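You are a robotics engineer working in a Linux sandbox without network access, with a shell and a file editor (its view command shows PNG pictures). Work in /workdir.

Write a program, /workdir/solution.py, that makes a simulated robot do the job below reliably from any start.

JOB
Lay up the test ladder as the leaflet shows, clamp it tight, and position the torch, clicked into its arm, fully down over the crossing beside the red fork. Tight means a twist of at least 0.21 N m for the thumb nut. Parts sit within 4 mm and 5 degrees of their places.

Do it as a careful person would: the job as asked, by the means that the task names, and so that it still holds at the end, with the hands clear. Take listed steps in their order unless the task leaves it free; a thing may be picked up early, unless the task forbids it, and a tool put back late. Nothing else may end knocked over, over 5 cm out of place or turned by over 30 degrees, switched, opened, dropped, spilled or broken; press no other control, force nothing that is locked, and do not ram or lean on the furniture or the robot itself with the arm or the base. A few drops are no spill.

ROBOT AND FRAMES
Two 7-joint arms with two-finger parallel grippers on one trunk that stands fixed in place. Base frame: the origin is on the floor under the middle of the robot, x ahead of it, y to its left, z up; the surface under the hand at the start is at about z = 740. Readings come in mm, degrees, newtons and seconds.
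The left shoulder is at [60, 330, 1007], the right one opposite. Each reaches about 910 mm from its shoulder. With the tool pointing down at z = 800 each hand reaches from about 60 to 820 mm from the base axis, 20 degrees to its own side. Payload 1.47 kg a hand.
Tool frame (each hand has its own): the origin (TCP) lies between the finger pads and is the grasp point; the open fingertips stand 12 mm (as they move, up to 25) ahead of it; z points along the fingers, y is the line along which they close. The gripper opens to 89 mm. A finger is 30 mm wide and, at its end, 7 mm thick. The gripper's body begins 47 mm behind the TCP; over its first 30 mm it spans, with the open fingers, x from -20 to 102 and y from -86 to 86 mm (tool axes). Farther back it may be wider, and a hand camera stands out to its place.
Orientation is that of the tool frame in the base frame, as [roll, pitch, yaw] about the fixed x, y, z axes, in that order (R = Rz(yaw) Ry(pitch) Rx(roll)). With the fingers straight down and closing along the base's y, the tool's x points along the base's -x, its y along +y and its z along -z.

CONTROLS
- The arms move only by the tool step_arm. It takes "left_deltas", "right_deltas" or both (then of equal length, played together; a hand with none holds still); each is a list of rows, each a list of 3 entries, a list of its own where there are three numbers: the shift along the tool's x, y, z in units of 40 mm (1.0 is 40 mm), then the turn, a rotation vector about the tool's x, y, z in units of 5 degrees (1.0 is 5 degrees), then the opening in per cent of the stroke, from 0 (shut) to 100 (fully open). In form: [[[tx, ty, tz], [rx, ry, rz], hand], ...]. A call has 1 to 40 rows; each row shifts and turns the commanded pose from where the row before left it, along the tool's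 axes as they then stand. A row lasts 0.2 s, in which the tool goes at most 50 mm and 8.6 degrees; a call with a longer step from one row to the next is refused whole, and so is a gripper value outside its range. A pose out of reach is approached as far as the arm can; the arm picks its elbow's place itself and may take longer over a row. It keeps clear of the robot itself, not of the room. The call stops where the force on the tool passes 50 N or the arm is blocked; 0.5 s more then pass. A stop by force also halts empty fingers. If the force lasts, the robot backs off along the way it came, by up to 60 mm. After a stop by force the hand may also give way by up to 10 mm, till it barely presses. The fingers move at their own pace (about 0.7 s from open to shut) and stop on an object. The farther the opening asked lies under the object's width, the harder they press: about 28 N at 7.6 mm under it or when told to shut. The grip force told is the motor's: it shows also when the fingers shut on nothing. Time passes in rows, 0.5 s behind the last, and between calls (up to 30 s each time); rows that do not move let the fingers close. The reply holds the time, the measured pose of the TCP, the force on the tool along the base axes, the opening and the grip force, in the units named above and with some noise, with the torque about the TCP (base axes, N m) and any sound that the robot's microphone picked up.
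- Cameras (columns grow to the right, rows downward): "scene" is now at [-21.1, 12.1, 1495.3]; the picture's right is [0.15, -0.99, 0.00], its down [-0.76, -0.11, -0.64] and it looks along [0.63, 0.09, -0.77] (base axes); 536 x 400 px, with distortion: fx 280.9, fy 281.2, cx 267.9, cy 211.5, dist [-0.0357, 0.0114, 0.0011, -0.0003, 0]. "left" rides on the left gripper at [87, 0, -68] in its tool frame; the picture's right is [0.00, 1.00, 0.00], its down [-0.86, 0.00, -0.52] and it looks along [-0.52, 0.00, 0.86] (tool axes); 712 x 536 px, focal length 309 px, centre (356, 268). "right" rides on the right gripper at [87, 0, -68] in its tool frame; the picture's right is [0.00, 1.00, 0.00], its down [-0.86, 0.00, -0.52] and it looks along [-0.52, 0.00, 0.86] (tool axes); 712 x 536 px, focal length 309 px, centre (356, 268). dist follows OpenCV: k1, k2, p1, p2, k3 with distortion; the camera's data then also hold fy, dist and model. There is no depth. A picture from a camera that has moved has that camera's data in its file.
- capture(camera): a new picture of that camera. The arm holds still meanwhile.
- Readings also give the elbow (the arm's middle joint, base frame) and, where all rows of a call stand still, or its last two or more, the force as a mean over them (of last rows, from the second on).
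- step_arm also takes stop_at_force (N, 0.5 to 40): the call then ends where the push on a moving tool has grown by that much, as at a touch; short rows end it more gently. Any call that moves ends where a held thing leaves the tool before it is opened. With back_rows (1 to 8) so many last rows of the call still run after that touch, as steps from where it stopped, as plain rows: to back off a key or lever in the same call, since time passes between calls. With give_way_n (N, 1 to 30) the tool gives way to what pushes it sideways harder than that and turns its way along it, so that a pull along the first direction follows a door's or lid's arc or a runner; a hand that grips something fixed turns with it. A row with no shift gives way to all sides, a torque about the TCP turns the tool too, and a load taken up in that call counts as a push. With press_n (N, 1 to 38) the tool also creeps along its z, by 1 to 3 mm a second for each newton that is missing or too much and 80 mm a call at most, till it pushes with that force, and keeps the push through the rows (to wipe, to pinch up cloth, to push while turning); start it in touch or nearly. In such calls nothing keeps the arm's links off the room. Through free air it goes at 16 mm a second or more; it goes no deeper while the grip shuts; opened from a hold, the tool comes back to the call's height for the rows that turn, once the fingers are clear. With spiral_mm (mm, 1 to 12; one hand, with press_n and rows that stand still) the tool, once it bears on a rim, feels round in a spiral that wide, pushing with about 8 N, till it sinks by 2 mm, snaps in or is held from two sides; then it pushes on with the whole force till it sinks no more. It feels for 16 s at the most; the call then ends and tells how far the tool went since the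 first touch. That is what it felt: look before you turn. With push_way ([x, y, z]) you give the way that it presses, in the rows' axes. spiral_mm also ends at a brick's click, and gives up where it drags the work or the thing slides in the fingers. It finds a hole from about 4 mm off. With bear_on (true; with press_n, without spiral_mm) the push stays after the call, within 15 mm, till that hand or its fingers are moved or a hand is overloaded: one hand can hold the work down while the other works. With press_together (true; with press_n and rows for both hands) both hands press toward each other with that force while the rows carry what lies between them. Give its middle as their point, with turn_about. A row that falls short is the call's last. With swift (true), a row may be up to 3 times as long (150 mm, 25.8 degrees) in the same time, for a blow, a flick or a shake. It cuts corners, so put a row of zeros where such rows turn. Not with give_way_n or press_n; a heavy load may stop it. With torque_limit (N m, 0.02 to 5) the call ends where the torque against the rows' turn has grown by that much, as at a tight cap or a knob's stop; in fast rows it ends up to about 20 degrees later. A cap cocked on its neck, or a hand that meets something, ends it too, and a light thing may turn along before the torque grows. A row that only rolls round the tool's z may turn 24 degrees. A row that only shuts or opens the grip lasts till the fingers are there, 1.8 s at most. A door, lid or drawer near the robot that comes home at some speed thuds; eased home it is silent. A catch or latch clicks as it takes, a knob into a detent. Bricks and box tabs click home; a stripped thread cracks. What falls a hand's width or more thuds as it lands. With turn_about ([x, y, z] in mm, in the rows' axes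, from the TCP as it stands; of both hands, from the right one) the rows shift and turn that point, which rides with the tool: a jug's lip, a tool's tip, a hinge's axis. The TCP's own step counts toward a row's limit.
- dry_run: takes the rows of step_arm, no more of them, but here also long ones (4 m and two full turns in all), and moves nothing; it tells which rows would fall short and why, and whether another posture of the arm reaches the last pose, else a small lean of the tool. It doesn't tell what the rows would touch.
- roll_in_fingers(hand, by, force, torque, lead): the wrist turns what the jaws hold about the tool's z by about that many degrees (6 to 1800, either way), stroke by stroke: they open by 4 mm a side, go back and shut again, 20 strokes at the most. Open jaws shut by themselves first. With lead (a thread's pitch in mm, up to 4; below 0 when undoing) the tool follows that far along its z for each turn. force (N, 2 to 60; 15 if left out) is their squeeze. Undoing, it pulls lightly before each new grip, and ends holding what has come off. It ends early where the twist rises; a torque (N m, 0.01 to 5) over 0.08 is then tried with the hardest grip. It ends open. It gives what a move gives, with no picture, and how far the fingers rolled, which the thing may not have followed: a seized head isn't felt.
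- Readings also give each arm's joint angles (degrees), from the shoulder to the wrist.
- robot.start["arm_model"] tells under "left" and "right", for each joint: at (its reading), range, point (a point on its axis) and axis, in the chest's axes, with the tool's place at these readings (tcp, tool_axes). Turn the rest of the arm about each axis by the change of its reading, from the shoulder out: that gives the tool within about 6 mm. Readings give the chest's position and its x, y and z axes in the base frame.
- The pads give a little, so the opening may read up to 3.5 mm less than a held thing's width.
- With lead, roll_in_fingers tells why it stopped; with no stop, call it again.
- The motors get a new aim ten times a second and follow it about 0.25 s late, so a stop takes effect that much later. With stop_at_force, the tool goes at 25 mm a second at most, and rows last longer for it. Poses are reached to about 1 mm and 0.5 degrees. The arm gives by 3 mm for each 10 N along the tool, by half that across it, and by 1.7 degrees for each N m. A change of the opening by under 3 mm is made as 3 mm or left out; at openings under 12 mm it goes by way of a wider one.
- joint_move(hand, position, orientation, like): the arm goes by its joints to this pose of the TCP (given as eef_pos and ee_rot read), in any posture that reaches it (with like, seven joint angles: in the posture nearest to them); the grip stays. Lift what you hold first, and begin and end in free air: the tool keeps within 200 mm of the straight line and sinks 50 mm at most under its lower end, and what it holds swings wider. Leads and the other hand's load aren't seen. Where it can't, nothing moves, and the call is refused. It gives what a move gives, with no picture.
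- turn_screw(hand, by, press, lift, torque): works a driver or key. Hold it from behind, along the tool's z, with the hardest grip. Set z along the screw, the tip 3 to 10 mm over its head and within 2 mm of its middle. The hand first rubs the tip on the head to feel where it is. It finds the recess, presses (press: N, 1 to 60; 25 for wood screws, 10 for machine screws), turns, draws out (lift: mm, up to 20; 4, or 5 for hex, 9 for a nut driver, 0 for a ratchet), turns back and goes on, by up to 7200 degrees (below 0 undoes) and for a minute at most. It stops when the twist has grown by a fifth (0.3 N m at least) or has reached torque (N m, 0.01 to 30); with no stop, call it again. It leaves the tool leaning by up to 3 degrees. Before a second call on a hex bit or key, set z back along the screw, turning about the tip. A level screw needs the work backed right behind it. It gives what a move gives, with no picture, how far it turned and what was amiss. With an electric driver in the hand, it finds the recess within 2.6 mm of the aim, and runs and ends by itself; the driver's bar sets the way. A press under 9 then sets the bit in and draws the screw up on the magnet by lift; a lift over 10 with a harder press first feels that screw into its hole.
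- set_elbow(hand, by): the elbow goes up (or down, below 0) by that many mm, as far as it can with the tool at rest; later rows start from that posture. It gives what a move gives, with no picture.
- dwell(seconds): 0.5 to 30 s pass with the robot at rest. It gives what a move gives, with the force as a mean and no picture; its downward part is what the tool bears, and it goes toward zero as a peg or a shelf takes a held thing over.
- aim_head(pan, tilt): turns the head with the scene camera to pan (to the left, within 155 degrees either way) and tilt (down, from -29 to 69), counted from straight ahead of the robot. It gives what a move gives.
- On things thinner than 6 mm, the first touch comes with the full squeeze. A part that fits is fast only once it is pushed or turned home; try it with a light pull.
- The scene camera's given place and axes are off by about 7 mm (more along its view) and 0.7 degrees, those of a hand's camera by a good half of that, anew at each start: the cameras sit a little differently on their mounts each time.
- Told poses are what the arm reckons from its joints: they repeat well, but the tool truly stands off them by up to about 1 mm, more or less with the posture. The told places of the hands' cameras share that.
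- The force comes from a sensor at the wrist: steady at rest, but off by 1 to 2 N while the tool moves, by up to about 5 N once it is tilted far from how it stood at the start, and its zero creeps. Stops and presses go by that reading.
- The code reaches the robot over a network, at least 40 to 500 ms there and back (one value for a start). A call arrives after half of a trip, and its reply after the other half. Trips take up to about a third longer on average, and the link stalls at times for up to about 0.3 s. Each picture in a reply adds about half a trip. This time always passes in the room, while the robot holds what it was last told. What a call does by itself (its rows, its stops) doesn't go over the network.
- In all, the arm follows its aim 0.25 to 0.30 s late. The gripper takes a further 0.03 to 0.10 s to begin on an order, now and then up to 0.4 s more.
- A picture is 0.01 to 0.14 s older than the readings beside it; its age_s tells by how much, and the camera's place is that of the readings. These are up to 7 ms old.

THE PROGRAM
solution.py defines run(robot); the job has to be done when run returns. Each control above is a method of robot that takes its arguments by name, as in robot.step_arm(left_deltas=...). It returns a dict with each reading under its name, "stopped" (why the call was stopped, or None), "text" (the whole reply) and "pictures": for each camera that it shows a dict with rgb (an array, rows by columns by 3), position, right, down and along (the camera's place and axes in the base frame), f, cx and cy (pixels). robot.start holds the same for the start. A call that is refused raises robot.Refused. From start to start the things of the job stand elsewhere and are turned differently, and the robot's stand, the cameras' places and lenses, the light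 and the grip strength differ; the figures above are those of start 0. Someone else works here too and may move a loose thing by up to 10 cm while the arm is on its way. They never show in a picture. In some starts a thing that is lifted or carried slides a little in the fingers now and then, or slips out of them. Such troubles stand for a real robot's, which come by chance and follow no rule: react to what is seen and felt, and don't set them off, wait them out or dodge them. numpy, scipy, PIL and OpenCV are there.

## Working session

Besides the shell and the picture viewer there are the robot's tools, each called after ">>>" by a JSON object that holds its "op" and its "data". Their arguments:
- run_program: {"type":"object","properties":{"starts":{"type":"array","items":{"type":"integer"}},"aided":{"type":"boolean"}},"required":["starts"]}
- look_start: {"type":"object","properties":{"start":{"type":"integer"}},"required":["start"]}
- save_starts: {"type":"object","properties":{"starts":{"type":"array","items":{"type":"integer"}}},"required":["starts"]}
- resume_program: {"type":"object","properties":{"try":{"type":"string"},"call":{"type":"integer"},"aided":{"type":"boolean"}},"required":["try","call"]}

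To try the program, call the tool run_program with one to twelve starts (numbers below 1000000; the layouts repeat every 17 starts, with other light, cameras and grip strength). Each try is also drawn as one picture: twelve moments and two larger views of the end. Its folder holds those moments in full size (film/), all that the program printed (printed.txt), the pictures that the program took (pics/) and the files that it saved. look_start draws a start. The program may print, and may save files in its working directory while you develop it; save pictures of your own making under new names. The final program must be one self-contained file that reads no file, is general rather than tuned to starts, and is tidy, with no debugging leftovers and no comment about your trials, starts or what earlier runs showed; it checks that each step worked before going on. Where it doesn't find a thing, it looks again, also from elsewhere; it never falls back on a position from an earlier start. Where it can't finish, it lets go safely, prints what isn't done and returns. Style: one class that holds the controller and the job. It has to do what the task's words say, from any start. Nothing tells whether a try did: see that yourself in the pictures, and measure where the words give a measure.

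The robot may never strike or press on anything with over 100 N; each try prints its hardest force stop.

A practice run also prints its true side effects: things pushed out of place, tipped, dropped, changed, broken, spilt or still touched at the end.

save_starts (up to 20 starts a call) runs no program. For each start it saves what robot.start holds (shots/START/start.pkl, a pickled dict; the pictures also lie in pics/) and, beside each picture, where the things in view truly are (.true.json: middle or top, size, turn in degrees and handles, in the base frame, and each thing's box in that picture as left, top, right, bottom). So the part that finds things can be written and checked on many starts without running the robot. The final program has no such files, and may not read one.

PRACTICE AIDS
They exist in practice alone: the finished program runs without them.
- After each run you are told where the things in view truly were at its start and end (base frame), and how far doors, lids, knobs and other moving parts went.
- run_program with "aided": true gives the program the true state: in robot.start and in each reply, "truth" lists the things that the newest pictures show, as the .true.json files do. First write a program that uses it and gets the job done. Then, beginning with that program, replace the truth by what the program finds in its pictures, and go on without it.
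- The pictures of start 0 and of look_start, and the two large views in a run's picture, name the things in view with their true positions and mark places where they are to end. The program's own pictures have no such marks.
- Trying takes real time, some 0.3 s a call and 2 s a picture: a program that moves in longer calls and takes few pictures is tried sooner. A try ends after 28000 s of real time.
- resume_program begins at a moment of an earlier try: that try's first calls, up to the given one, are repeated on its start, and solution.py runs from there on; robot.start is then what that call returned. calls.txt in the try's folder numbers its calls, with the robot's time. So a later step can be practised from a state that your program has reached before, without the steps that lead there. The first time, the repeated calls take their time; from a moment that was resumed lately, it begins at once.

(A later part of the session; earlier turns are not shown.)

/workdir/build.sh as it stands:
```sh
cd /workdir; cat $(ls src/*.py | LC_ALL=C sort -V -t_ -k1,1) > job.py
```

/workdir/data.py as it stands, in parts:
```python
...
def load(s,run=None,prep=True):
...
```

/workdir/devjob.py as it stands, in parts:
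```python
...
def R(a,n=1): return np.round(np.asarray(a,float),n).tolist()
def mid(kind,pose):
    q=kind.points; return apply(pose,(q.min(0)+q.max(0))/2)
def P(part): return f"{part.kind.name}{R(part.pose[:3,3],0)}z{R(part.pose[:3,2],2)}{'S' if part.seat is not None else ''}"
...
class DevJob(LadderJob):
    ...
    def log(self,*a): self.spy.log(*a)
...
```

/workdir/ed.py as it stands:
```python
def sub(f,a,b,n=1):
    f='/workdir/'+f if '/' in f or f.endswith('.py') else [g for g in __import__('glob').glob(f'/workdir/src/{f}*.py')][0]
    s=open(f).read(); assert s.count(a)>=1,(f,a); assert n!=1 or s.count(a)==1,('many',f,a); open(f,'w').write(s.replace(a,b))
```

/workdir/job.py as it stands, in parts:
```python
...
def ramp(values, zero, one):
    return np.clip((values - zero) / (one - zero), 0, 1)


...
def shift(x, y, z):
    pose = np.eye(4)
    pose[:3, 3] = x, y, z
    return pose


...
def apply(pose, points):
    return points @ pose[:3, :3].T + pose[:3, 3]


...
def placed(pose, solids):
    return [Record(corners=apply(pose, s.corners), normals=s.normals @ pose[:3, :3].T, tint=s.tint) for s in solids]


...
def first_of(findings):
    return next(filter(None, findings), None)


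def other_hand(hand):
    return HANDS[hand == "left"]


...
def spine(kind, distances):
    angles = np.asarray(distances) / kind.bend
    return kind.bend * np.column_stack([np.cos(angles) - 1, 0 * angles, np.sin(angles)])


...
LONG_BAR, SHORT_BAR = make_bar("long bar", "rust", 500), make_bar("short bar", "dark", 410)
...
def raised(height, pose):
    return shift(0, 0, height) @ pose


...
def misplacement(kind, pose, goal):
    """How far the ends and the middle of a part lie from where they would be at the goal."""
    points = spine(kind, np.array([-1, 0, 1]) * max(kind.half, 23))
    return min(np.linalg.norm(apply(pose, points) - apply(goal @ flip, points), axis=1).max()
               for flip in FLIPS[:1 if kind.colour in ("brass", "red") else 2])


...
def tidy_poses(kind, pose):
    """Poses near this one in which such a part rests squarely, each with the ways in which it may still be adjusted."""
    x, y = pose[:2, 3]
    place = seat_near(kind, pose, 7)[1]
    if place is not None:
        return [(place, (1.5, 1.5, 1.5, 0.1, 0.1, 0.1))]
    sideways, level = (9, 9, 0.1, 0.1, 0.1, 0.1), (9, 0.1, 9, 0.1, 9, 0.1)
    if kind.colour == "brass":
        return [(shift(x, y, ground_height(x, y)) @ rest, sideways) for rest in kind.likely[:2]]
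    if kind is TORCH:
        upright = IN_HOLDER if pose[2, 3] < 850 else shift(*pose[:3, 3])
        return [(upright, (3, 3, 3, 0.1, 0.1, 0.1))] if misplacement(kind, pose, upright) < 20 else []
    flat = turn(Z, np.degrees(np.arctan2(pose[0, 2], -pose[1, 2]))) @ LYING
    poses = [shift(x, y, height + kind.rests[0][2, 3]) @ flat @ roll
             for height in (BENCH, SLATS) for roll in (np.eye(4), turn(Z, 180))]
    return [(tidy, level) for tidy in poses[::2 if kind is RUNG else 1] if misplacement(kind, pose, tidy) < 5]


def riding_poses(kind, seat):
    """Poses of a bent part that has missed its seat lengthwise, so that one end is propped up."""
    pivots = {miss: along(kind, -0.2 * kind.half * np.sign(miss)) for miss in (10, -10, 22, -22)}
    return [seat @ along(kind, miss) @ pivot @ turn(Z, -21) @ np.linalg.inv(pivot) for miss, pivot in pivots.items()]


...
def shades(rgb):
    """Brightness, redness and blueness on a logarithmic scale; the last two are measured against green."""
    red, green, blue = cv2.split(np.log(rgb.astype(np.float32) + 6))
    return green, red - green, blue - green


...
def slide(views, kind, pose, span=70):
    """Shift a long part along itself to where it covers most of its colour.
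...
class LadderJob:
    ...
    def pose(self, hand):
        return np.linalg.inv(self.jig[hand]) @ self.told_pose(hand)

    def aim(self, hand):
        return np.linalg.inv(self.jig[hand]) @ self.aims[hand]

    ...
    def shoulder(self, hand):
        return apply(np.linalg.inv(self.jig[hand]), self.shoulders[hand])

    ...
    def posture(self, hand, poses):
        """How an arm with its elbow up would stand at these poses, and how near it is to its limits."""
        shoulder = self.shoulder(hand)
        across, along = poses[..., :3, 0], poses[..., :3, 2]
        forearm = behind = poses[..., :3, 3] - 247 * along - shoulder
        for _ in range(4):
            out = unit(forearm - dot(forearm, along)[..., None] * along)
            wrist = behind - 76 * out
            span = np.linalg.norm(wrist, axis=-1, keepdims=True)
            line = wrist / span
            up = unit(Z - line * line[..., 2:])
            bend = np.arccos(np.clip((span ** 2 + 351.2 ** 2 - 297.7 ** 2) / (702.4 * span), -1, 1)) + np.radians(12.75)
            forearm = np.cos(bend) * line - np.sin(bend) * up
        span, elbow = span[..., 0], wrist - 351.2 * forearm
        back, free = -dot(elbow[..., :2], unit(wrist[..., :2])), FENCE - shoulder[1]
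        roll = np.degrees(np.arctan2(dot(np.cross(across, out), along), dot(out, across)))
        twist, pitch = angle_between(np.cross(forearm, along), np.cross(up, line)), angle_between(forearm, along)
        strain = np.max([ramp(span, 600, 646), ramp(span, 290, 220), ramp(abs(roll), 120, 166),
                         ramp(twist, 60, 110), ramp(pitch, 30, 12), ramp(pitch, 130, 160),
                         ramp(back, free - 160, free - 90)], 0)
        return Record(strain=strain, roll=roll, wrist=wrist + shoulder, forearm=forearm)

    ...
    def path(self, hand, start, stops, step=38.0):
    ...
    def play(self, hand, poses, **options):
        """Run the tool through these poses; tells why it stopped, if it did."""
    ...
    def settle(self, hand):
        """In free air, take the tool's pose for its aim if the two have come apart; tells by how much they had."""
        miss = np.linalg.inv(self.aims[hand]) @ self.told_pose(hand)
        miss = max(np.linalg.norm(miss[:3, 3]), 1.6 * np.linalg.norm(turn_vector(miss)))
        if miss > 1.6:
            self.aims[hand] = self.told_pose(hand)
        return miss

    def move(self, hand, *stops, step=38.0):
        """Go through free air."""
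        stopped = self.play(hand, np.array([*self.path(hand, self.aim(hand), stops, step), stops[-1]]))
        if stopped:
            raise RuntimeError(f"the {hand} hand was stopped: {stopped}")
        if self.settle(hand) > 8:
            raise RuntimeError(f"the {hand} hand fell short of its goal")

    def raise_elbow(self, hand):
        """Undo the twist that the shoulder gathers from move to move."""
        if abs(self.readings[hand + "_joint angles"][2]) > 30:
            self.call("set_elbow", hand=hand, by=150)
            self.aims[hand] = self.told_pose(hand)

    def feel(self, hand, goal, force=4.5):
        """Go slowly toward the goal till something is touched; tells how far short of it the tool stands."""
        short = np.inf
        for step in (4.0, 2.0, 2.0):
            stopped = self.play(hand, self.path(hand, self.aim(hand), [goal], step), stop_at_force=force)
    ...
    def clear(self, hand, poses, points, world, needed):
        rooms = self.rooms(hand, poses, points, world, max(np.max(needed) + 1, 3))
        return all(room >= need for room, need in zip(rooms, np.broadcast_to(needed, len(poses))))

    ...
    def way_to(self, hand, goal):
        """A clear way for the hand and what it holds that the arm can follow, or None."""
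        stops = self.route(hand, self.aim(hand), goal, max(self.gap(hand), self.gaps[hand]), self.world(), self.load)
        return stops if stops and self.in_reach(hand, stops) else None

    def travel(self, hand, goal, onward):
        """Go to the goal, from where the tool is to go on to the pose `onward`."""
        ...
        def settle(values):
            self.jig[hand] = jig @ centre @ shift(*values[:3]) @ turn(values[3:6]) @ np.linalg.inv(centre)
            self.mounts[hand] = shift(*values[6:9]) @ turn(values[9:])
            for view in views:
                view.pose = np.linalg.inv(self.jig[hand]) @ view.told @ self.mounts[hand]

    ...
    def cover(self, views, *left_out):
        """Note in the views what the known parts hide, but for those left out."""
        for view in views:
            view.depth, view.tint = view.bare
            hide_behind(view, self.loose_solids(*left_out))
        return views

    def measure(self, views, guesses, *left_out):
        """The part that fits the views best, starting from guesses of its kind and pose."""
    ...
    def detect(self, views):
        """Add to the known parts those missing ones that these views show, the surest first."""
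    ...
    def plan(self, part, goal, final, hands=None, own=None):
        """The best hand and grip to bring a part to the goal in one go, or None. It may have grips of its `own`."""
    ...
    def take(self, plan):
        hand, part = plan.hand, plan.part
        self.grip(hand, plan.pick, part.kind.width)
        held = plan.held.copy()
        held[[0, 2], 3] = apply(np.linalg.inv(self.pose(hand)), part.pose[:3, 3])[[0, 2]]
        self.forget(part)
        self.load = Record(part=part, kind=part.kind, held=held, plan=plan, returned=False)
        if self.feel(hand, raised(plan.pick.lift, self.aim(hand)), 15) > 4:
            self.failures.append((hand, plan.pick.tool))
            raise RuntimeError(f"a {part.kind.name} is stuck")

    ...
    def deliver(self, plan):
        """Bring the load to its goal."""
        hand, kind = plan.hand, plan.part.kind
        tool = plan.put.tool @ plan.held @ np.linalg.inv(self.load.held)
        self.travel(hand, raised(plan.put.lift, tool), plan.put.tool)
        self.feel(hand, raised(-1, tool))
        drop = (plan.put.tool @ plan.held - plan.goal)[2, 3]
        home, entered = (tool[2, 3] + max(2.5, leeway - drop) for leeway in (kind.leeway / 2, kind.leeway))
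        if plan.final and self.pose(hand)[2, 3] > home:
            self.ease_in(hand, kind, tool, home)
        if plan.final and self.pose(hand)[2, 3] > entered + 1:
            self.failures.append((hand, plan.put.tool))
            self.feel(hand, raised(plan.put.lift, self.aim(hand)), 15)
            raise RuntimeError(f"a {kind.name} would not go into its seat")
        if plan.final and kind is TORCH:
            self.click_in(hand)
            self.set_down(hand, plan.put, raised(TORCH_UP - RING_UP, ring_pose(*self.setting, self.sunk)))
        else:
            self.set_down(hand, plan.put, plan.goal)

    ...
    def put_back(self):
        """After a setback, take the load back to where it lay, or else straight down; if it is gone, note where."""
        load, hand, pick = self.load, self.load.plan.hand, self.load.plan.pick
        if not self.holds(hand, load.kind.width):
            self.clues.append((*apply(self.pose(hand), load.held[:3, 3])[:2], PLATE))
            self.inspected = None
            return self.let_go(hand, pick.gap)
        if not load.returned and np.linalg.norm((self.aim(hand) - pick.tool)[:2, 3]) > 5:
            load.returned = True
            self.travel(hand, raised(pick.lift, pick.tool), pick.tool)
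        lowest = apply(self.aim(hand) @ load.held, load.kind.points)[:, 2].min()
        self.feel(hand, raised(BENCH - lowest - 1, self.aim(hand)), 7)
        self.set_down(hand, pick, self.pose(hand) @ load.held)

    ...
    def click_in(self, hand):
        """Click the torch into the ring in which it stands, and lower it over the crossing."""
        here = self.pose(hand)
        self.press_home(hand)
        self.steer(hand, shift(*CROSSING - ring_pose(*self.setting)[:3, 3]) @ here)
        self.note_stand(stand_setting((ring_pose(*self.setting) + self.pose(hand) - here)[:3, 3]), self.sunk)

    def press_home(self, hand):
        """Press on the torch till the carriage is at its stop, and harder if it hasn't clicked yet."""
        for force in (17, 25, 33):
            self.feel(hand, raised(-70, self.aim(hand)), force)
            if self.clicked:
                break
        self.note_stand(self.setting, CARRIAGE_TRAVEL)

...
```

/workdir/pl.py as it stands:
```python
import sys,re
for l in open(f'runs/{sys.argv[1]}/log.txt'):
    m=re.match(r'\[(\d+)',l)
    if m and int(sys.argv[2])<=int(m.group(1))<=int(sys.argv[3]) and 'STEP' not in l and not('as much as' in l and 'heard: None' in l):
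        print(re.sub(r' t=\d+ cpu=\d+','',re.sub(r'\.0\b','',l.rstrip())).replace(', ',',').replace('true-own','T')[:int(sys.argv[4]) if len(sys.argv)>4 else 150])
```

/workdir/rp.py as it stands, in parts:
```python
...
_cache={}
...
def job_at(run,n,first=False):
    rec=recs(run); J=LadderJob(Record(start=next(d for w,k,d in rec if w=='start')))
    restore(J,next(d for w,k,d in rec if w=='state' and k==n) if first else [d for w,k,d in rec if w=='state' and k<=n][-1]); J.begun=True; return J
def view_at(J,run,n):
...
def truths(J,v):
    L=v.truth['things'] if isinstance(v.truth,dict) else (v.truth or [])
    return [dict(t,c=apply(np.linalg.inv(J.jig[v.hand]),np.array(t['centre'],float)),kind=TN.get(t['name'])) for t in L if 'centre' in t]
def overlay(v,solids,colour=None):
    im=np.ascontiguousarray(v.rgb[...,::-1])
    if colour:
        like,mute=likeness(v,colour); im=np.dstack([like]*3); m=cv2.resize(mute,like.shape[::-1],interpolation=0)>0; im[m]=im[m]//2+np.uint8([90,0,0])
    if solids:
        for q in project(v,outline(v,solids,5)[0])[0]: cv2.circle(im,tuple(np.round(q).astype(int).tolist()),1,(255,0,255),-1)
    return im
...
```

View /tmp/a.png

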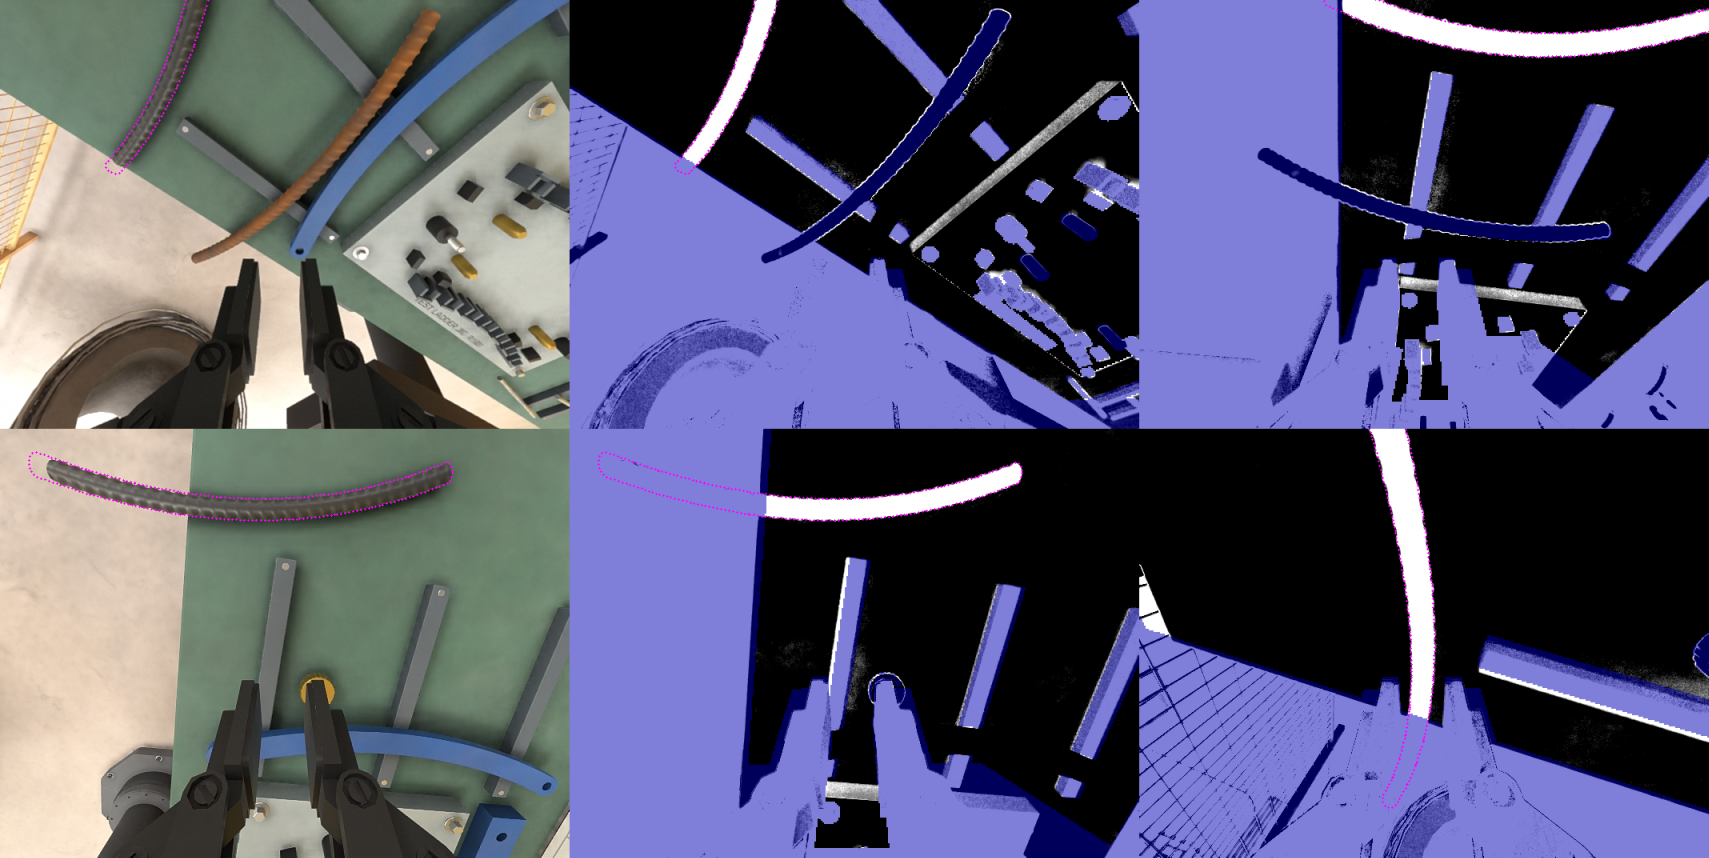

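```bash
cd /workdir; cat > fx3.py <<'E'
from ed import sub
sub('a3','if misplacement(kind, pose, tidy) < 5]','if misplacement(kind, pose, tidy) < 9]')
# torch press
sub('h_','''        for force in (17, 25, 33):
            self.feel(hand, raised(-70, self.aim(hand)), force)
            if self.clicked:
                break
''','''        self.feel(hand, raised(-70, self.aim(hand)), 15)
        for force in (22, 28, 34):
            if not self.clicked:
                self.play(hand, self.path(hand, self.aim(hand), [raised(-20, self.aim(hand))], 0.6), stop_at_force=force)
''')
sub('h_','''        here = self.pose(hand)
        self.press_home(hand)
''','''        here, self.load.staying = self.pose(hand), True
        self.press_home(hand)
''')
sub('h_','held=held, plan=plan, returned=False)','held=held, plan=plan, rise=0.0, staying=False)')
sub('h_','''        self.feel(hand, raised(-1, tool))
        drop =''','''        self.load.rise = plan.put.lift
        self.feel(hand, raised(-1, tool))
        drop =''')
sub('h_','''            self.feel(hand, raised(plan.put.lift, self.aim(hand)), 15)
            raise RuntimeError(f"a {kind.name} would''','''            raise RuntimeError(f"a {kind.name} would''')
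sub('h_','''        if not load.returned and np.linalg.norm((self.aim(hand) - pick.tool)[:2, 3]) > 5:
            load.returned = True
            self.travel(hand, raised(pick.lift, pick.tool), pick.tool)
''','''        if not load.staying and np.linalg.norm((self.aim(hand) - pick.tool)[:2, 3]) > 5:
            load.staying = True
            if self.feel(hand, raised(load.rise, self.aim(hand)), 15) < 8:
                self.travel(hand, raised(pick.lift, pick.tool), pick.tool)
''')
# other arm
sub('c_','''        strain = np.max([ramp(span, 600, 646), ramp(span, 290, 220), ramp(abs(roll), 120, 166),
                         ramp(twist, 60, 110), ramp(pitch, 30, 12), ramp(pitch, 130, 160),
                         ramp(back, free - 160, free - 90)], 0)
''','''        apart = np.linalg.norm(wrist + shoulder - self.shoulder(other_hand(hand)), axis=-1)
        strain = np.max([ramp(span, 600, 646), ramp(span, 290, 220), ramp(abs(roll), 120, 166),
                         ramp(twist, 60, 110), ramp(pitch, 30, 12), ramp(pitch, 130, 160),
                         ramp(back, free - 160, free - 90), ramp(apart, 245, 190)], 0)
''')
sub('c_','''        if self.settle(hand) > 8:
            raise RuntimeError(f"the {hand} hand fell short of its goal")
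''','''        if self.settle(hand) > 8:
            self.back_out(hand)
            raise RuntimeError(f"the {hand} hand fell short of its goal")

    def back_out(self, hand):
        """Take a hand that has come to a limit of its arm a little way up, and forward or to its own side."""
        side = 1 if hand == "left" else -1
        stops = first_of(self.way_to(hand, shift(ahead, side * aside, 45) @ self.aim(hand))
                         for ahead, aside in ((50, 50), (0, 70), (70, 0), (0, 0), (-50, 0)))
        if stops:
            self.play(hand, self.path(hand, self.aim(hand), stops))
            self.settle(hand)
''')
E
python3 fx3.py; sh build.sh; python3 lint.py; awk 'length>120' job.py; (timeout 560 python3 t37.py 0 > /tmp/e0.txt 2>&1 &) ; timeout 560 python3 t37.py 1 > /tmp/e1.txt 2>&1; sleep 10; cat /tmp/e0.txt /tmp/e1.txt
```

```text
unused method __init__
unused fn run
2152 lines
[]
                self.play(hand, self.path(hand, self.aim(hand), [raised(-20, self.aim(hand))], 0.6), stop_at_force=force)
032_start17 329 strap  was True 0.68 [0.6, 5.2, 9.8] now True 0.68 [-1.1, 5.5, 9.9]
032_start17 329 short bar  was True 0.93 [-1.0, 0.9, 0.4] now True 0.78 [0.0, 1.6, 2.3]
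032_start20 249 short bar  was True 0.82 [-2.3, -0.1, -1.5] now True 0.97 [-1.3, -0.1, -0.5]
032_start20 262 short bar  was True 0.96 [0.9, 0.3, -0.5] now True 0.98 [9.7, 1.7, -0.5]
032_start26 274 long bar  was True 0.78 [-1.3, 0.0, 2.0] now True 0.95 [-0.2, -0.6, 0.0]
033_start25 328 rung S was False 0.84 [-0.1, -0.9, -0.8] now True 0.83 [0.9, -1.1, -0.5]
037_start105 501 long bar  was True 0.59 [-1.0, -0.2, -0.9] now True 0.73 [-1.0, -0.4, -0.6]
037_start105 507 long bar  was True 0.61 [0.6, 0.2, -2.6] now True 0.82 [0.6, 0.2, -2.6]
037_start105 594 short bar  was True 0.91 [-15.5, -3.1, -0.5] now True 0.87 [-0.7, 0.8, -5.9]
037_start105 609 short bar S was True 0.53 [0.8, -15.6, 5.7] now False 0.53 [0.8, -15.6, 5.7]
032_start24 459 rung  was True 0.79 [-1.7, -0.0, -7.3] now True 0.97 [0.3, 4.8, -0.8]
037_start122 413 long bar  was True 0.74 [25.8, 0.8, -10.4] now True 0.74 [25.8, 0.8, -10.4]
037_start122 463 long bar  was True 0.72 [24.3, 0.5, -9.4] now True 0.72 [24.3, 0.5, -9.5]
037_start122 469 long bar  was True 0.72 [13.3, 2.1, -13.0] now True 0.72 [13.3, 2.1, -13.0]
037_start122 588 long bar  was True 0.62 [20.4, -0.8, -5.6] now True 0.79 [10.8, -1.2, -2.6]
037_start139 237 strap  was True 0.91 [-4.2, -2.0, 0.1] now True 0.91 [-6.7, -1.9, 0.1]
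352 events
```

```bash
cd /workdir; python3 pl.py 037_start122 400 480 170 | head -24; cat > t38.py <<'E'
from rp import *
import job,sys,re
ims=[]
for run,n,kind in (('037_start122',413,LONG_BAR),('037_start122',588,LONG_BAR)):
    l=[l for l in open(f'runs/{run}/log.txt') if l.startswith(f'[{n} ') and 'confirm '+kind.name in l][0]
    vn=eval(re.search(r'moved [\d.]+ (\[.*?\])',l)[1])
    J=job_at(run,n); part=next(p for p in J.parts if p.kind is kind); vs=J.cover([view_at(J,run,k) for k in vn if k],part)
    f=J.measure(vs,[(kind,part.pose)],part)
    print(P(part),P(f),f.score,[R(t['c']-mid(kind,f.pose)) for t in truths(J,vs[-1]) if t['kind'] is kind])
    ims.append(np.hstack([overlay(v,placed(f.pose,kind.solids),c) for v,c in ((vs[0],None),(vs[-1],None))]))
cv2.imwrite('/tmp/a.png',cv2.resize(np.vstack(ims[:2]),None,fx=0.9,fy=0.9,interpolation=cv2.INTER_AREA))
E
python3 t38.py
```

```text
[401] confirm strap[-4,282,757]z[1,0,0] sc 1.02 moved 0.2 [401,398] T [-0.8,-0.4,1.1] tilt 0 yaw 0
[401] confirm nut[-89,319,749]z[-0,-0,1] sc 0.85 moved 5.8 [401,398] T [-2,-0.1,0.8] tilt 0 yaw 132
[401] detect 2 views: long bar[-111,356,761]z[1,-0.08,-0.05]0.69 missing {}
[401] lose long bar[-111,356,761]z[1,-0.08,-0.05]
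[407] confirm strap[-4,282,757]z[1,0,0] sc 1.04 moved 0.4 [407,404] T [-0.8,-0.6,1.1] tilt 0 yaw 0
[407] confirm nut[-89,319,749]z[0,-0,1] sc 0.86 moved 0.3 [404,407] T [-2,-0.4,0.8] tilt 0 yaw 132
[407] detect 2 views: long bar[-117,357,761]z[1,-0.07,0.04]0.64 missing {}
[407] PLAN long bar[-117,357,761]z[1,-0.07,0.04]->[29,0,767] l C32 [t2 g28 c8] [t0 g19 c24 d0]
[413] confirm long bar[-118,357,761]z[0.99,-0.08,0.11] sc 0.74 moved 17.7 [410,413] T [25.8,0.8,-10.4] tilt 47 yaw -6
[418] took long bar[-118,357,761]z[0.99,-0.08,0.11]->[29,0,767] l C42 [t7 g28 c5] [t8 g19 c27 d0] gap 14.4
[422] felt short 28.3 at [27,-0,815] F [0.1,-0.6,-2.8]
[426] felt short 21.5 at [25,0,808] F [-2.6,-1.5,1.2]
[429] felt short 19.6 at [26,-6,806] F [0.6,-1.6,-0.5]
[432] felt short 22.9 at [25,6,809] F [-2.1,-1.4,-1]
[435] felt short 25 at [34,2,811] F [0.4,-0.2,-2.4]
[438] felt short 22.8 at [24,-0,809] F [2.7,-0.6,-2.6]
[441] felt short 22.2 at [25,-8,809] F [0.4,-0.3,-2.4]
[444] felt short 25.2 at [26,8,812] F [0.9,0.1,-1.4]
[447] felt short 22.1 at [25,-11,808] F [-1.6,-1.1,-2.5]
[450] felt short 27.2 at [29,12,813] F [2.6,-1.2,-1.7]
[453] felt short 22.9 at [24,-0,809] F [1.5,-0.2,-1.6]
[453] EASED 27.2 -> 21.9
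[454] SETBACK a long bar would not go into its seat < deliver carry_out carry_out work_on advance
[463] confirm long bar[-114,360,761]z[0.99,-0.09,0.1] sc 0.72 moved 3.4 [460,463] T [24.3,0.5,-9.4] tilt 46 yaw -7
long bar[-117.0, 357.0, 761.0]z[1.0, -0.07, 0.04] long bar[-118.0, 357.0, 761.0]z[0.99, -0.08, 0.11] 0.7432500845100642 [[25.8, 0.8, -10.4]]
long bar[-111.0, 369.0, 759.0]z[0.99, -0.13, 0.0] long bar[-104.0, 367.0, 766.0]z[0.98, -0.16, 0.09] 0.7904516222863968 [[10.8, -1.2, -2.6]]
```

View /tmp/a.png

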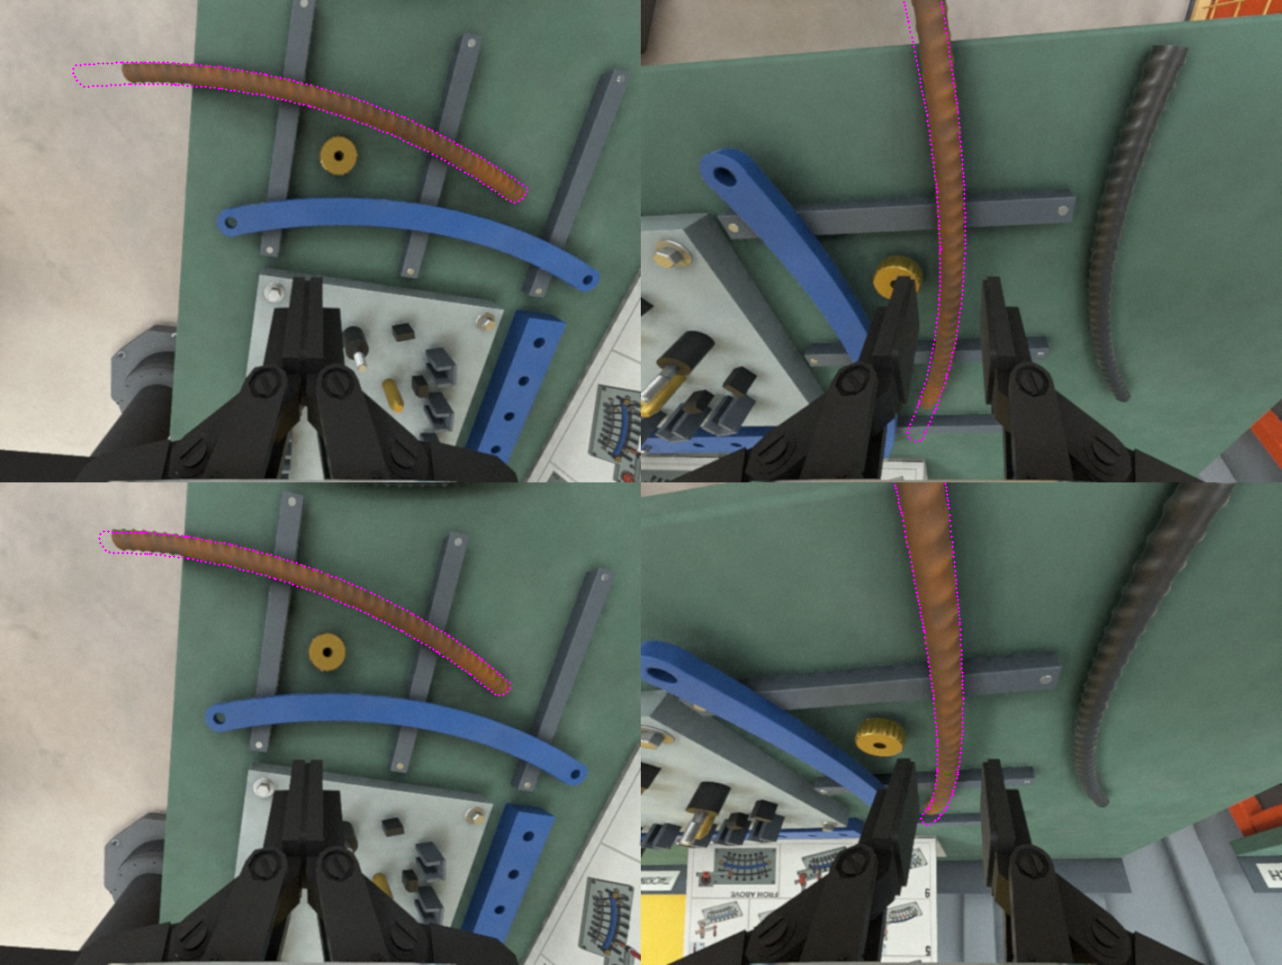

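```bash
cd /workdir; python3 pl.py 037_start105 600 625 150 | head; cat > t39.py <<'E'
from rp import *
import time
for run,n,kind,vn in (('037_start122',401,LONG_BAR,(398,401)),('037_start122',407,LONG_BAR,(404,407)),('037_start122',413,LONG_BAR,(410,413)),('037_start105',609,SHORT_BAR,None),('037_start105',339,LONG_BAR,(336,339))):
    import re
    if not vn:
        l=[l for l in open(f'runs/{run}/log.txt') if l.startswith(f'[{n} ') and 'confirm '+kind.name in l][0]
        vn=eval(re.search(r'moved [\d.]+ (\[.*?\])',l)[1])
    J=job_at(run,n); J.parts=[p for p in J.parts if p.kind is not kind]; vs=[view_at(J,run,k) for k in vn if k]
    t=time.time(); J.detect(vs); f=[p for p in J.parts if p.kind is kind]
    print(run,n,round(time.time()-t,1),[(P(f),round(f.score,2),[R(t['c']-mid(kind,f.pose)) for t in truths(J,vs[-1]) if t['kind'] is kind]) for f in f])
E
python3 t39.py
```

```text
[603] felt short 4 at [-56,1,791] F [0,0.8,-3.1]
[609] confirm short bar[-61,0,767]z[-0,-1,0]S sc 0.53 moved 0.3 [606,609] T [0.8,-15.6,5.7] tilt 22 yaw -91
[609] PLAN rung[-171,-316,753]z[0.11,0.99,-0.1]->[-35,129,778] l C25 [t16 g22 c14] [t0 g18 c5 d0]
[615] confirm rung[-171,-315,753]z[0.11,0.99,-0.1] sc 0.95 moved 1.1 [612,615] T [-0.4,-0.4,-0.7] tilt 6 yaw -6
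[620] took rung[-171,-315,753]z[0.11,0.99,-0.1]->[-35,129,778] l C24 [t16 g22 c13] [t0 g18 c4 d0] gap 8.4
[624] felt short 3.3 at [-34,130,802] F [0.1,0.2,0]
037_start122 401 0.9 [('long bar[-95.0, 355.0, 764.0]z[0.99, -0.11, 0.04]', np.float64(0.88), [[1.3, -0.7, -0.0]])]
037_start122 407 0.7 [('long bar[-105.0, 356.0, 763.0]z[0.99, -0.09, 0.06]', np.float64(0.87), [[11.4, -1.8, 1.2]])]
037_start122 413 0.8 [('long bar[-119.0, 357.0, 762.0]z[0.99, -0.08, 0.12]', np.float64(0.76), [[26.5, 0.8, -10.6]])]
037_start105 609 3.9 [('short bar[-61.0, 0.0, 767.0]z[-0.0, -1.0, 0.0]', np.float64(0.53), [[0.8, -15.6, 5.7]])]
037_start105 339 0.8 [('long bar[-90.0, 344.0, 763.0]z[1.0, -0.03, 0.04]', np.float64(0.86), [[0.3, -1.4, -0.4]])]
```

```bash
cd /workdir; cat > t40.py <<'E'
from rp import *
run,n,kind,vn='037_start105',609,SHORT_BAR,(606,609)
J=job_at(run,n); J.parts=[p for p in J.parts if p.kind is not kind]; vs=J.cover([view_at(J,run,k) for k in vn])
seat=LAYERS[2][1][0]; T=[t['c'] for t in truths(J,vs[-1]) if t['kind'] is kind][0]; print(T)
for g in riding_poses(kind,seat):
    p,s=fit(vs,kind,g,(4,2.5,1.5,1.5)); f=J.measure(vs,[(kind,g)])
    print(R(T-mid(kind,g)),R(apply(g,spine(kind,(-143,0,143)))[:,2]),'| plain',round(s,2),R(T-mid(kind,p)),'| measure',round(f.score,2),R(T-mid(kind,f.pose)))
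g=riding_poses(kind,seat)[0]
ims=[np.hstack([overlay(v,placed(g,kind.solids),c) for v in vs]) for c in (None,'dark')]
cv2.imwrite('/tmp/a.png',cv2.resize(np.vstack(ims[:2]),None,fx=0.9,fy=0.9,interpolation=cv2.INTER_AREA))
E
python3 t40.py
```

```text
[-72.58 -15.38 772.8 ]
[-0.2, -5.7, 1.2] [772.7, 767.4, 779.7] | plain 0.58 [-0.2, -8.7, 0.3] | measure 0.34 [-3.1, 2.1, 4.5]
[-0.2, -25.1, 1.2] [779.7, 767.4, 772.7] | plain 0.58 [0.0, -25.5, 0.7] | measure 0.3 [-5.4, 10.3, 7.7]
[0.3, 6.0, 1.2] [772.7, 767.4, 779.7] | plain 0.59 [0.2, 5.7, -0.4] | measure 0.28 [-5.4, 1.6, 7.8]
[0.3, -36.7, 1.2] [779.7, 767.4, 772.7] | plain 0.51 [0.8, -42.5, 1.2] | measure 0.24 [-5.0, -27.8, 8.2]
```

View /tmp/a.png

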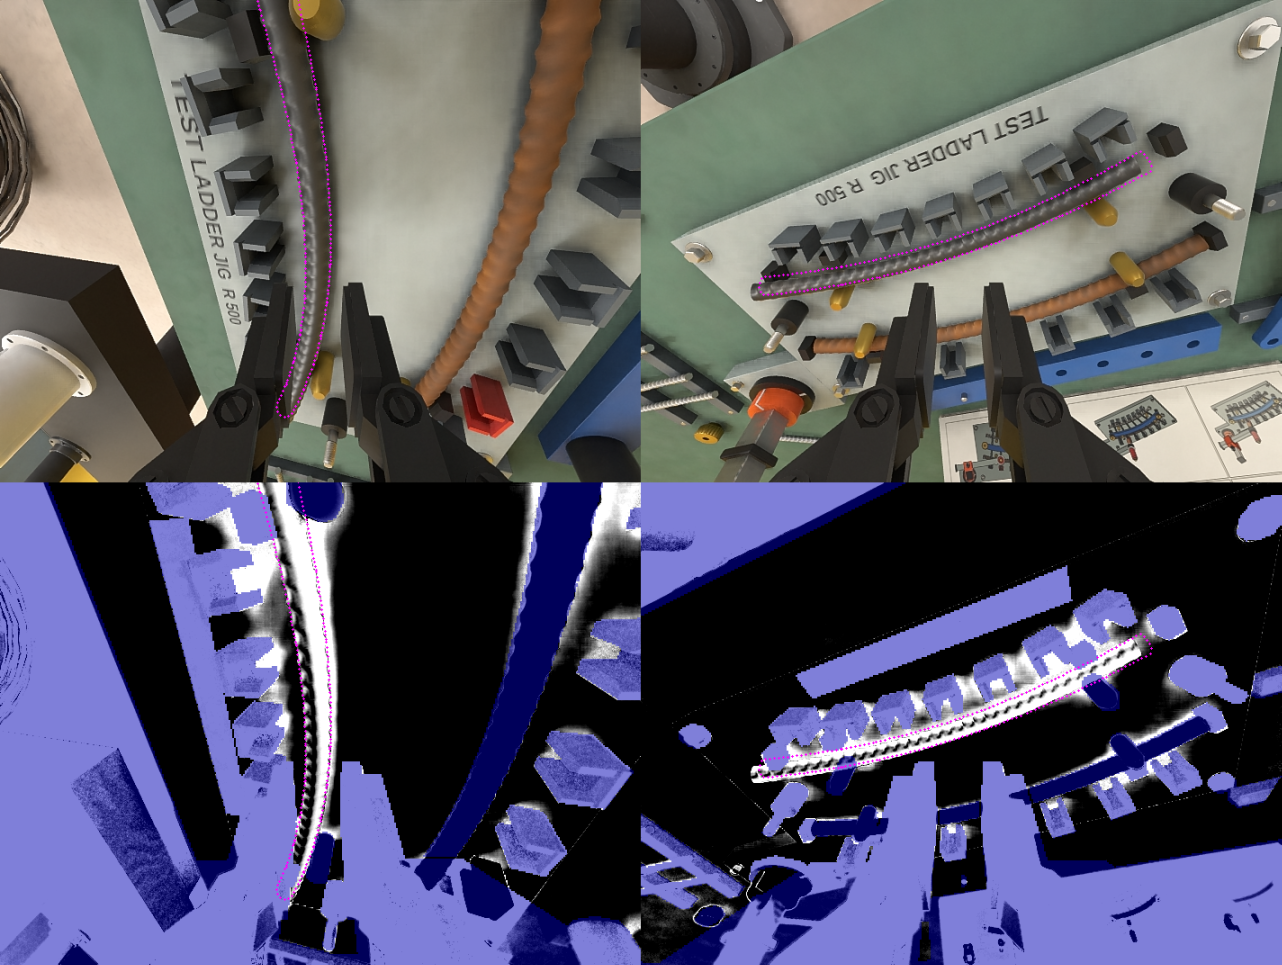

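```bash
cd /workdir; cat > t41.py <<'E'
from rp import *
import rp,job,re,pickle,sys
# seated short bars: keep views
ev=[]
for run in sorted(os.listdir('runs')):
    if not re.match(r'03[2378]_|039_|04',run) or not os.path.exists(f'runs/{run}/log.txt'): continue
    for l in open(f'runs/{run}/log.txt'):
        m=re.match(r'\[(\d+) .*?\] (confirm|NOT CONFIRMED) (short bar)(\[.*?\])z(\[.*?\])(S) sc ([\d.\-]+) moved ([\d.]+) (\[.*?\])',l)
        if m: ev.append((run,int(m[1]),eval(m[9])))
cm=job.colour_maps
def opened(size):
    def maps(view):
        M=cm(view)
        if size:
            light,red,blue=(layer-float(o) for layer,o in zip(shades(view.rgb),view.balance))
            on_plate=cv2.resize(view.bare[1],light.shape[::-1],interpolation=cv2.INTER_NEAREST)==GREY
            d=cv2.morphologyEx(M['dark'][0].astype(np.float32),cv2.MORPH_CLOSE,np.ones((size,size)))
            M['dark']=(np.where(on_plate,d,M['dark'][0]),M['dark'][1])
        return M
    return maps
kind=SHORT_BAR; seat=LAYERS[2][1][0]
for run,n,vn in ev:
    rp._cache.clear(); J=job_at(run,n); J.parts=[p for p in J.parts if p.kind is not kind]
    try: vs=J.cover([view_at(J,run,k) for k in vn if k])
    except Exception: continue
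    T=[R(t['c']-mid(kind,seat),0) for t in truths(J,vs[-1]) if t['kind'] is kind]; s=f'{run[4:]:9} {n:4} {len(vs)}'
    for size in (0,5,9):
        job.colour_maps=opened(size)
        for v in vs: v.maps={}
        p,sc=fit(vs,kind,seat,(4,2.5,1.5,1.5),(1.5,1.5,1.5,.1,.1,.1)); q,f,g=slide(vs,kind,p)
        ride=max(fit(vs,kind,r,(4,2.5,1.5,1.5),(1.5,1.5,1.5,.1,.1,.1))[1] for r in riding_poses(kind,seat))
        s+=f' | {sc:.2f} r{ride:.2f} g{g:4.1f} y{q[1,3]:4.0f}'
    print(s,T and T[0][1])
E
python3 t41.py
```

```text
start17    380 2 | 0.77 r0.52 g 4.5 y -26 | 0.75 r0.50 g 0.0 y  -0 | 0.73 r0.50 g 0.0 y  -0 -1.0
start19    240 2 | 0.79 r0.53 g 2.3 y -16 | 0.78 r0.53 g 0.0 y  -1 | 0.77 r0.53 g 0.0 y  -1 -1.0
start20    381 2 | 0.69 r0.47 g 0.0 y   0 | 0.72 r0.49 g 0.0 y   0 | 0.74 r0.51 g 0.0 y   0 -0.0
start21    270 2 | 0.76 r0.50 g17.0 y -69 | 0.76 r0.50 g 0.0 y   0 | 0.76 r0.50 g 0.0 y   0 -1.0
start22    256 2 | 0.74 r0.51 g 4.2 y -16 | 0.75 r0.51 g 0.0 y  -1 | 0.74 r0.51 g 0.0 y  -1 -0.0
start24    796 2 | 0.75 r0.51 g 3.3 y -16 | 0.75 r0.52 g 0.0 y   0 | 0.75 r0.53 g 0.0 y   0 -0.0
start26    343 2 | 0.69 r0.57 g 5.6 y  15 | 0.68 r0.56 g 2.2 y  15 | 0.66 r0.55 g 0.0 y   0 -0.0
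start27    270 2 | 0.77 r0.53 g 3.2 y -17 | 0.78 r0.55 g 0.0 y  -1 | 0.76 r0.54 g 0.0 y  -1 -1.0
start29    263 2 | 0.76 r0.52 g 3.0 y -15 | 0.76 r0.53 g 0.0 y   1 | 0.75 r0.52 g 0.0 y   1 -1.0
start33    264 2 | 0.68 r0.48 g 0.9 y  -6 | 0.69 r0.50 g 0.3 y  -0 | 0.70 r0.51 g 1.0 y  -1 -1.0
start18    213 2 | 0.74 r0.50 g 1.0 y  -8 | 0.73 r0.51 g 0.0 y  -1 | 0.74 r0.51 g 0.0 y  -1 -0.0
start23    333 2 | 0.77 r0.50 g 1.6 y -10 | 0.75 r0.49 g 0.0 y  -1 | 0.75 r0.50 g 0.0 y  -1 -1.0
start25    240 2 | 0.77 r0.51 g 1.0 y -10 | 0.77 r0.51 g 0.0 y   0 | 0.78 r0.52 g 0.0 y   0 -1.0
start28    257 2 | 0.78 r0.50 g 1.2 y  -9 | 0.77 r0.49 g 0.0 y   1 | 0.76 r0.49 g 0.0 y   1 -1.0
start30    227 2 | 0.67 r0.56 g 3.7 y  20 | 0.67 r0.54 g 0.0 y  -0 | 0.65 r0.54 g 0.0 y   0 1.0
start32    296 2 | 0.75 r0.58 g25.6 y  70 | 0.75 r0.57 g 0.0 y   0 | 0.74 r0.57 g 0.0 y   0 2.0
start36    240 2 | 0.78 r0.52 g 1.8 y -10 | 0.77 r0.52 g 0.0 y  -0 | 0.77 r0.52 g 0.0 y  -0 -1.0
start37    295 2 | 0.69 r0.50 g 1.0 y  -8 | 0.70 r0.52 g 0.0 y  -0 | 0.70 r0.51 g 0.0 y  -0 2.0
start41    279 2 | 0.70 r0.50 g 5.7 y -25 | 0.73 r0.50 g 0.0 y  -1 | 0.71 r0.50 g 0.0 y  -1 -0.0
start43    260 2 | 0.68 r0.55 g 5.6 y  15 | 0.66 r0.54 g 0.0 y   1 | 0.66 r0.55 g 0.0 y   1 1.0
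start50    248 2 | 0.74 r0.52 g 0.0 y  -0 | 0.74 r0.51 g 0.0 y  -0 | 0.73 r0.49 g 0.5 y  -1 -1.0
start105   609 2 | 0.43 r0.47 g 0.0 y   0 | 0.44 r0.48 g 0.0 y   0 | 0.46 r0.49 g 0.0 y   0 -15.0
start111   284 2 | 0.67 r0.53 g 5.6 y  16 | 0.66 r0.52 g 0.0 y   0 | 0.67 r0.53 g 0.0 y   0 -0.0
start112   255 2 | 0.77 r0.50 g 9.9 y -71 | 0.79 r0.52 g 0.0 y  -1 | 0.79 r0.54 g 0.0 y  -1 0.0
start113   255 2 | 0.74 r0.52 g 2.0 y -15 | 0.75 r0.52 g 0.0 y  -1 | 0.76 r0.53 g 0.0 y  -1 0.0
start114   232 2 | 0.75 r0.52 g 3.1 y -17 | 0.75 r0.51 g 0.0 y  -1 | 0.72 r0.49 g 0.0 y  -1 -0.0
start115   236 2 | 0.67 r0.58 g 3.6 y  19 | 0.69 r0.57 g 0.0 y  -0 | 0.68 r0.57 g 0.0 y   0 -1.0
start116   247 2 | 0.72 r0.58 g 4.9 y  19 | 0.72 r0.58 g 0.0 y   0 | 0.71 r0.57 g 0.0 y   0 1.0
start122   699 2 | 0.64 r0.45 g 0.0 y  -0 | 0.68 r0.47 g 0.0 y   0 | 0.71 r0.49 g 0.0 y   0 -1.0
start125   365 2 | 0.77 r0.49 g 5.6 y -18 | 0.76 r0.49 g 0.0 y  -1 | 0.73 r0.49 g 0.0 y  -1 -1.0
start128   251 2 | 0.67 r0.57 g 6.1 y  17 | 0.66 r0.56 g 0.0 y   0 | 0.67 r0.57 g 0.0 y   1 0.0
start135   330 2 | 0.72 r0.49 g 0.5 y  -1 | 0.72 r0.49 g 0.5 y  -1 | 0.72 r0.51 g 0.5 y  -0 -0.0
start139   272 2 | 0.68 r0.46 g 1.0 y  -9 | 0.72 r0.50 g 0.0 y   1 | 0.74 r0.51 g 0.0 y   1 1.0
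```

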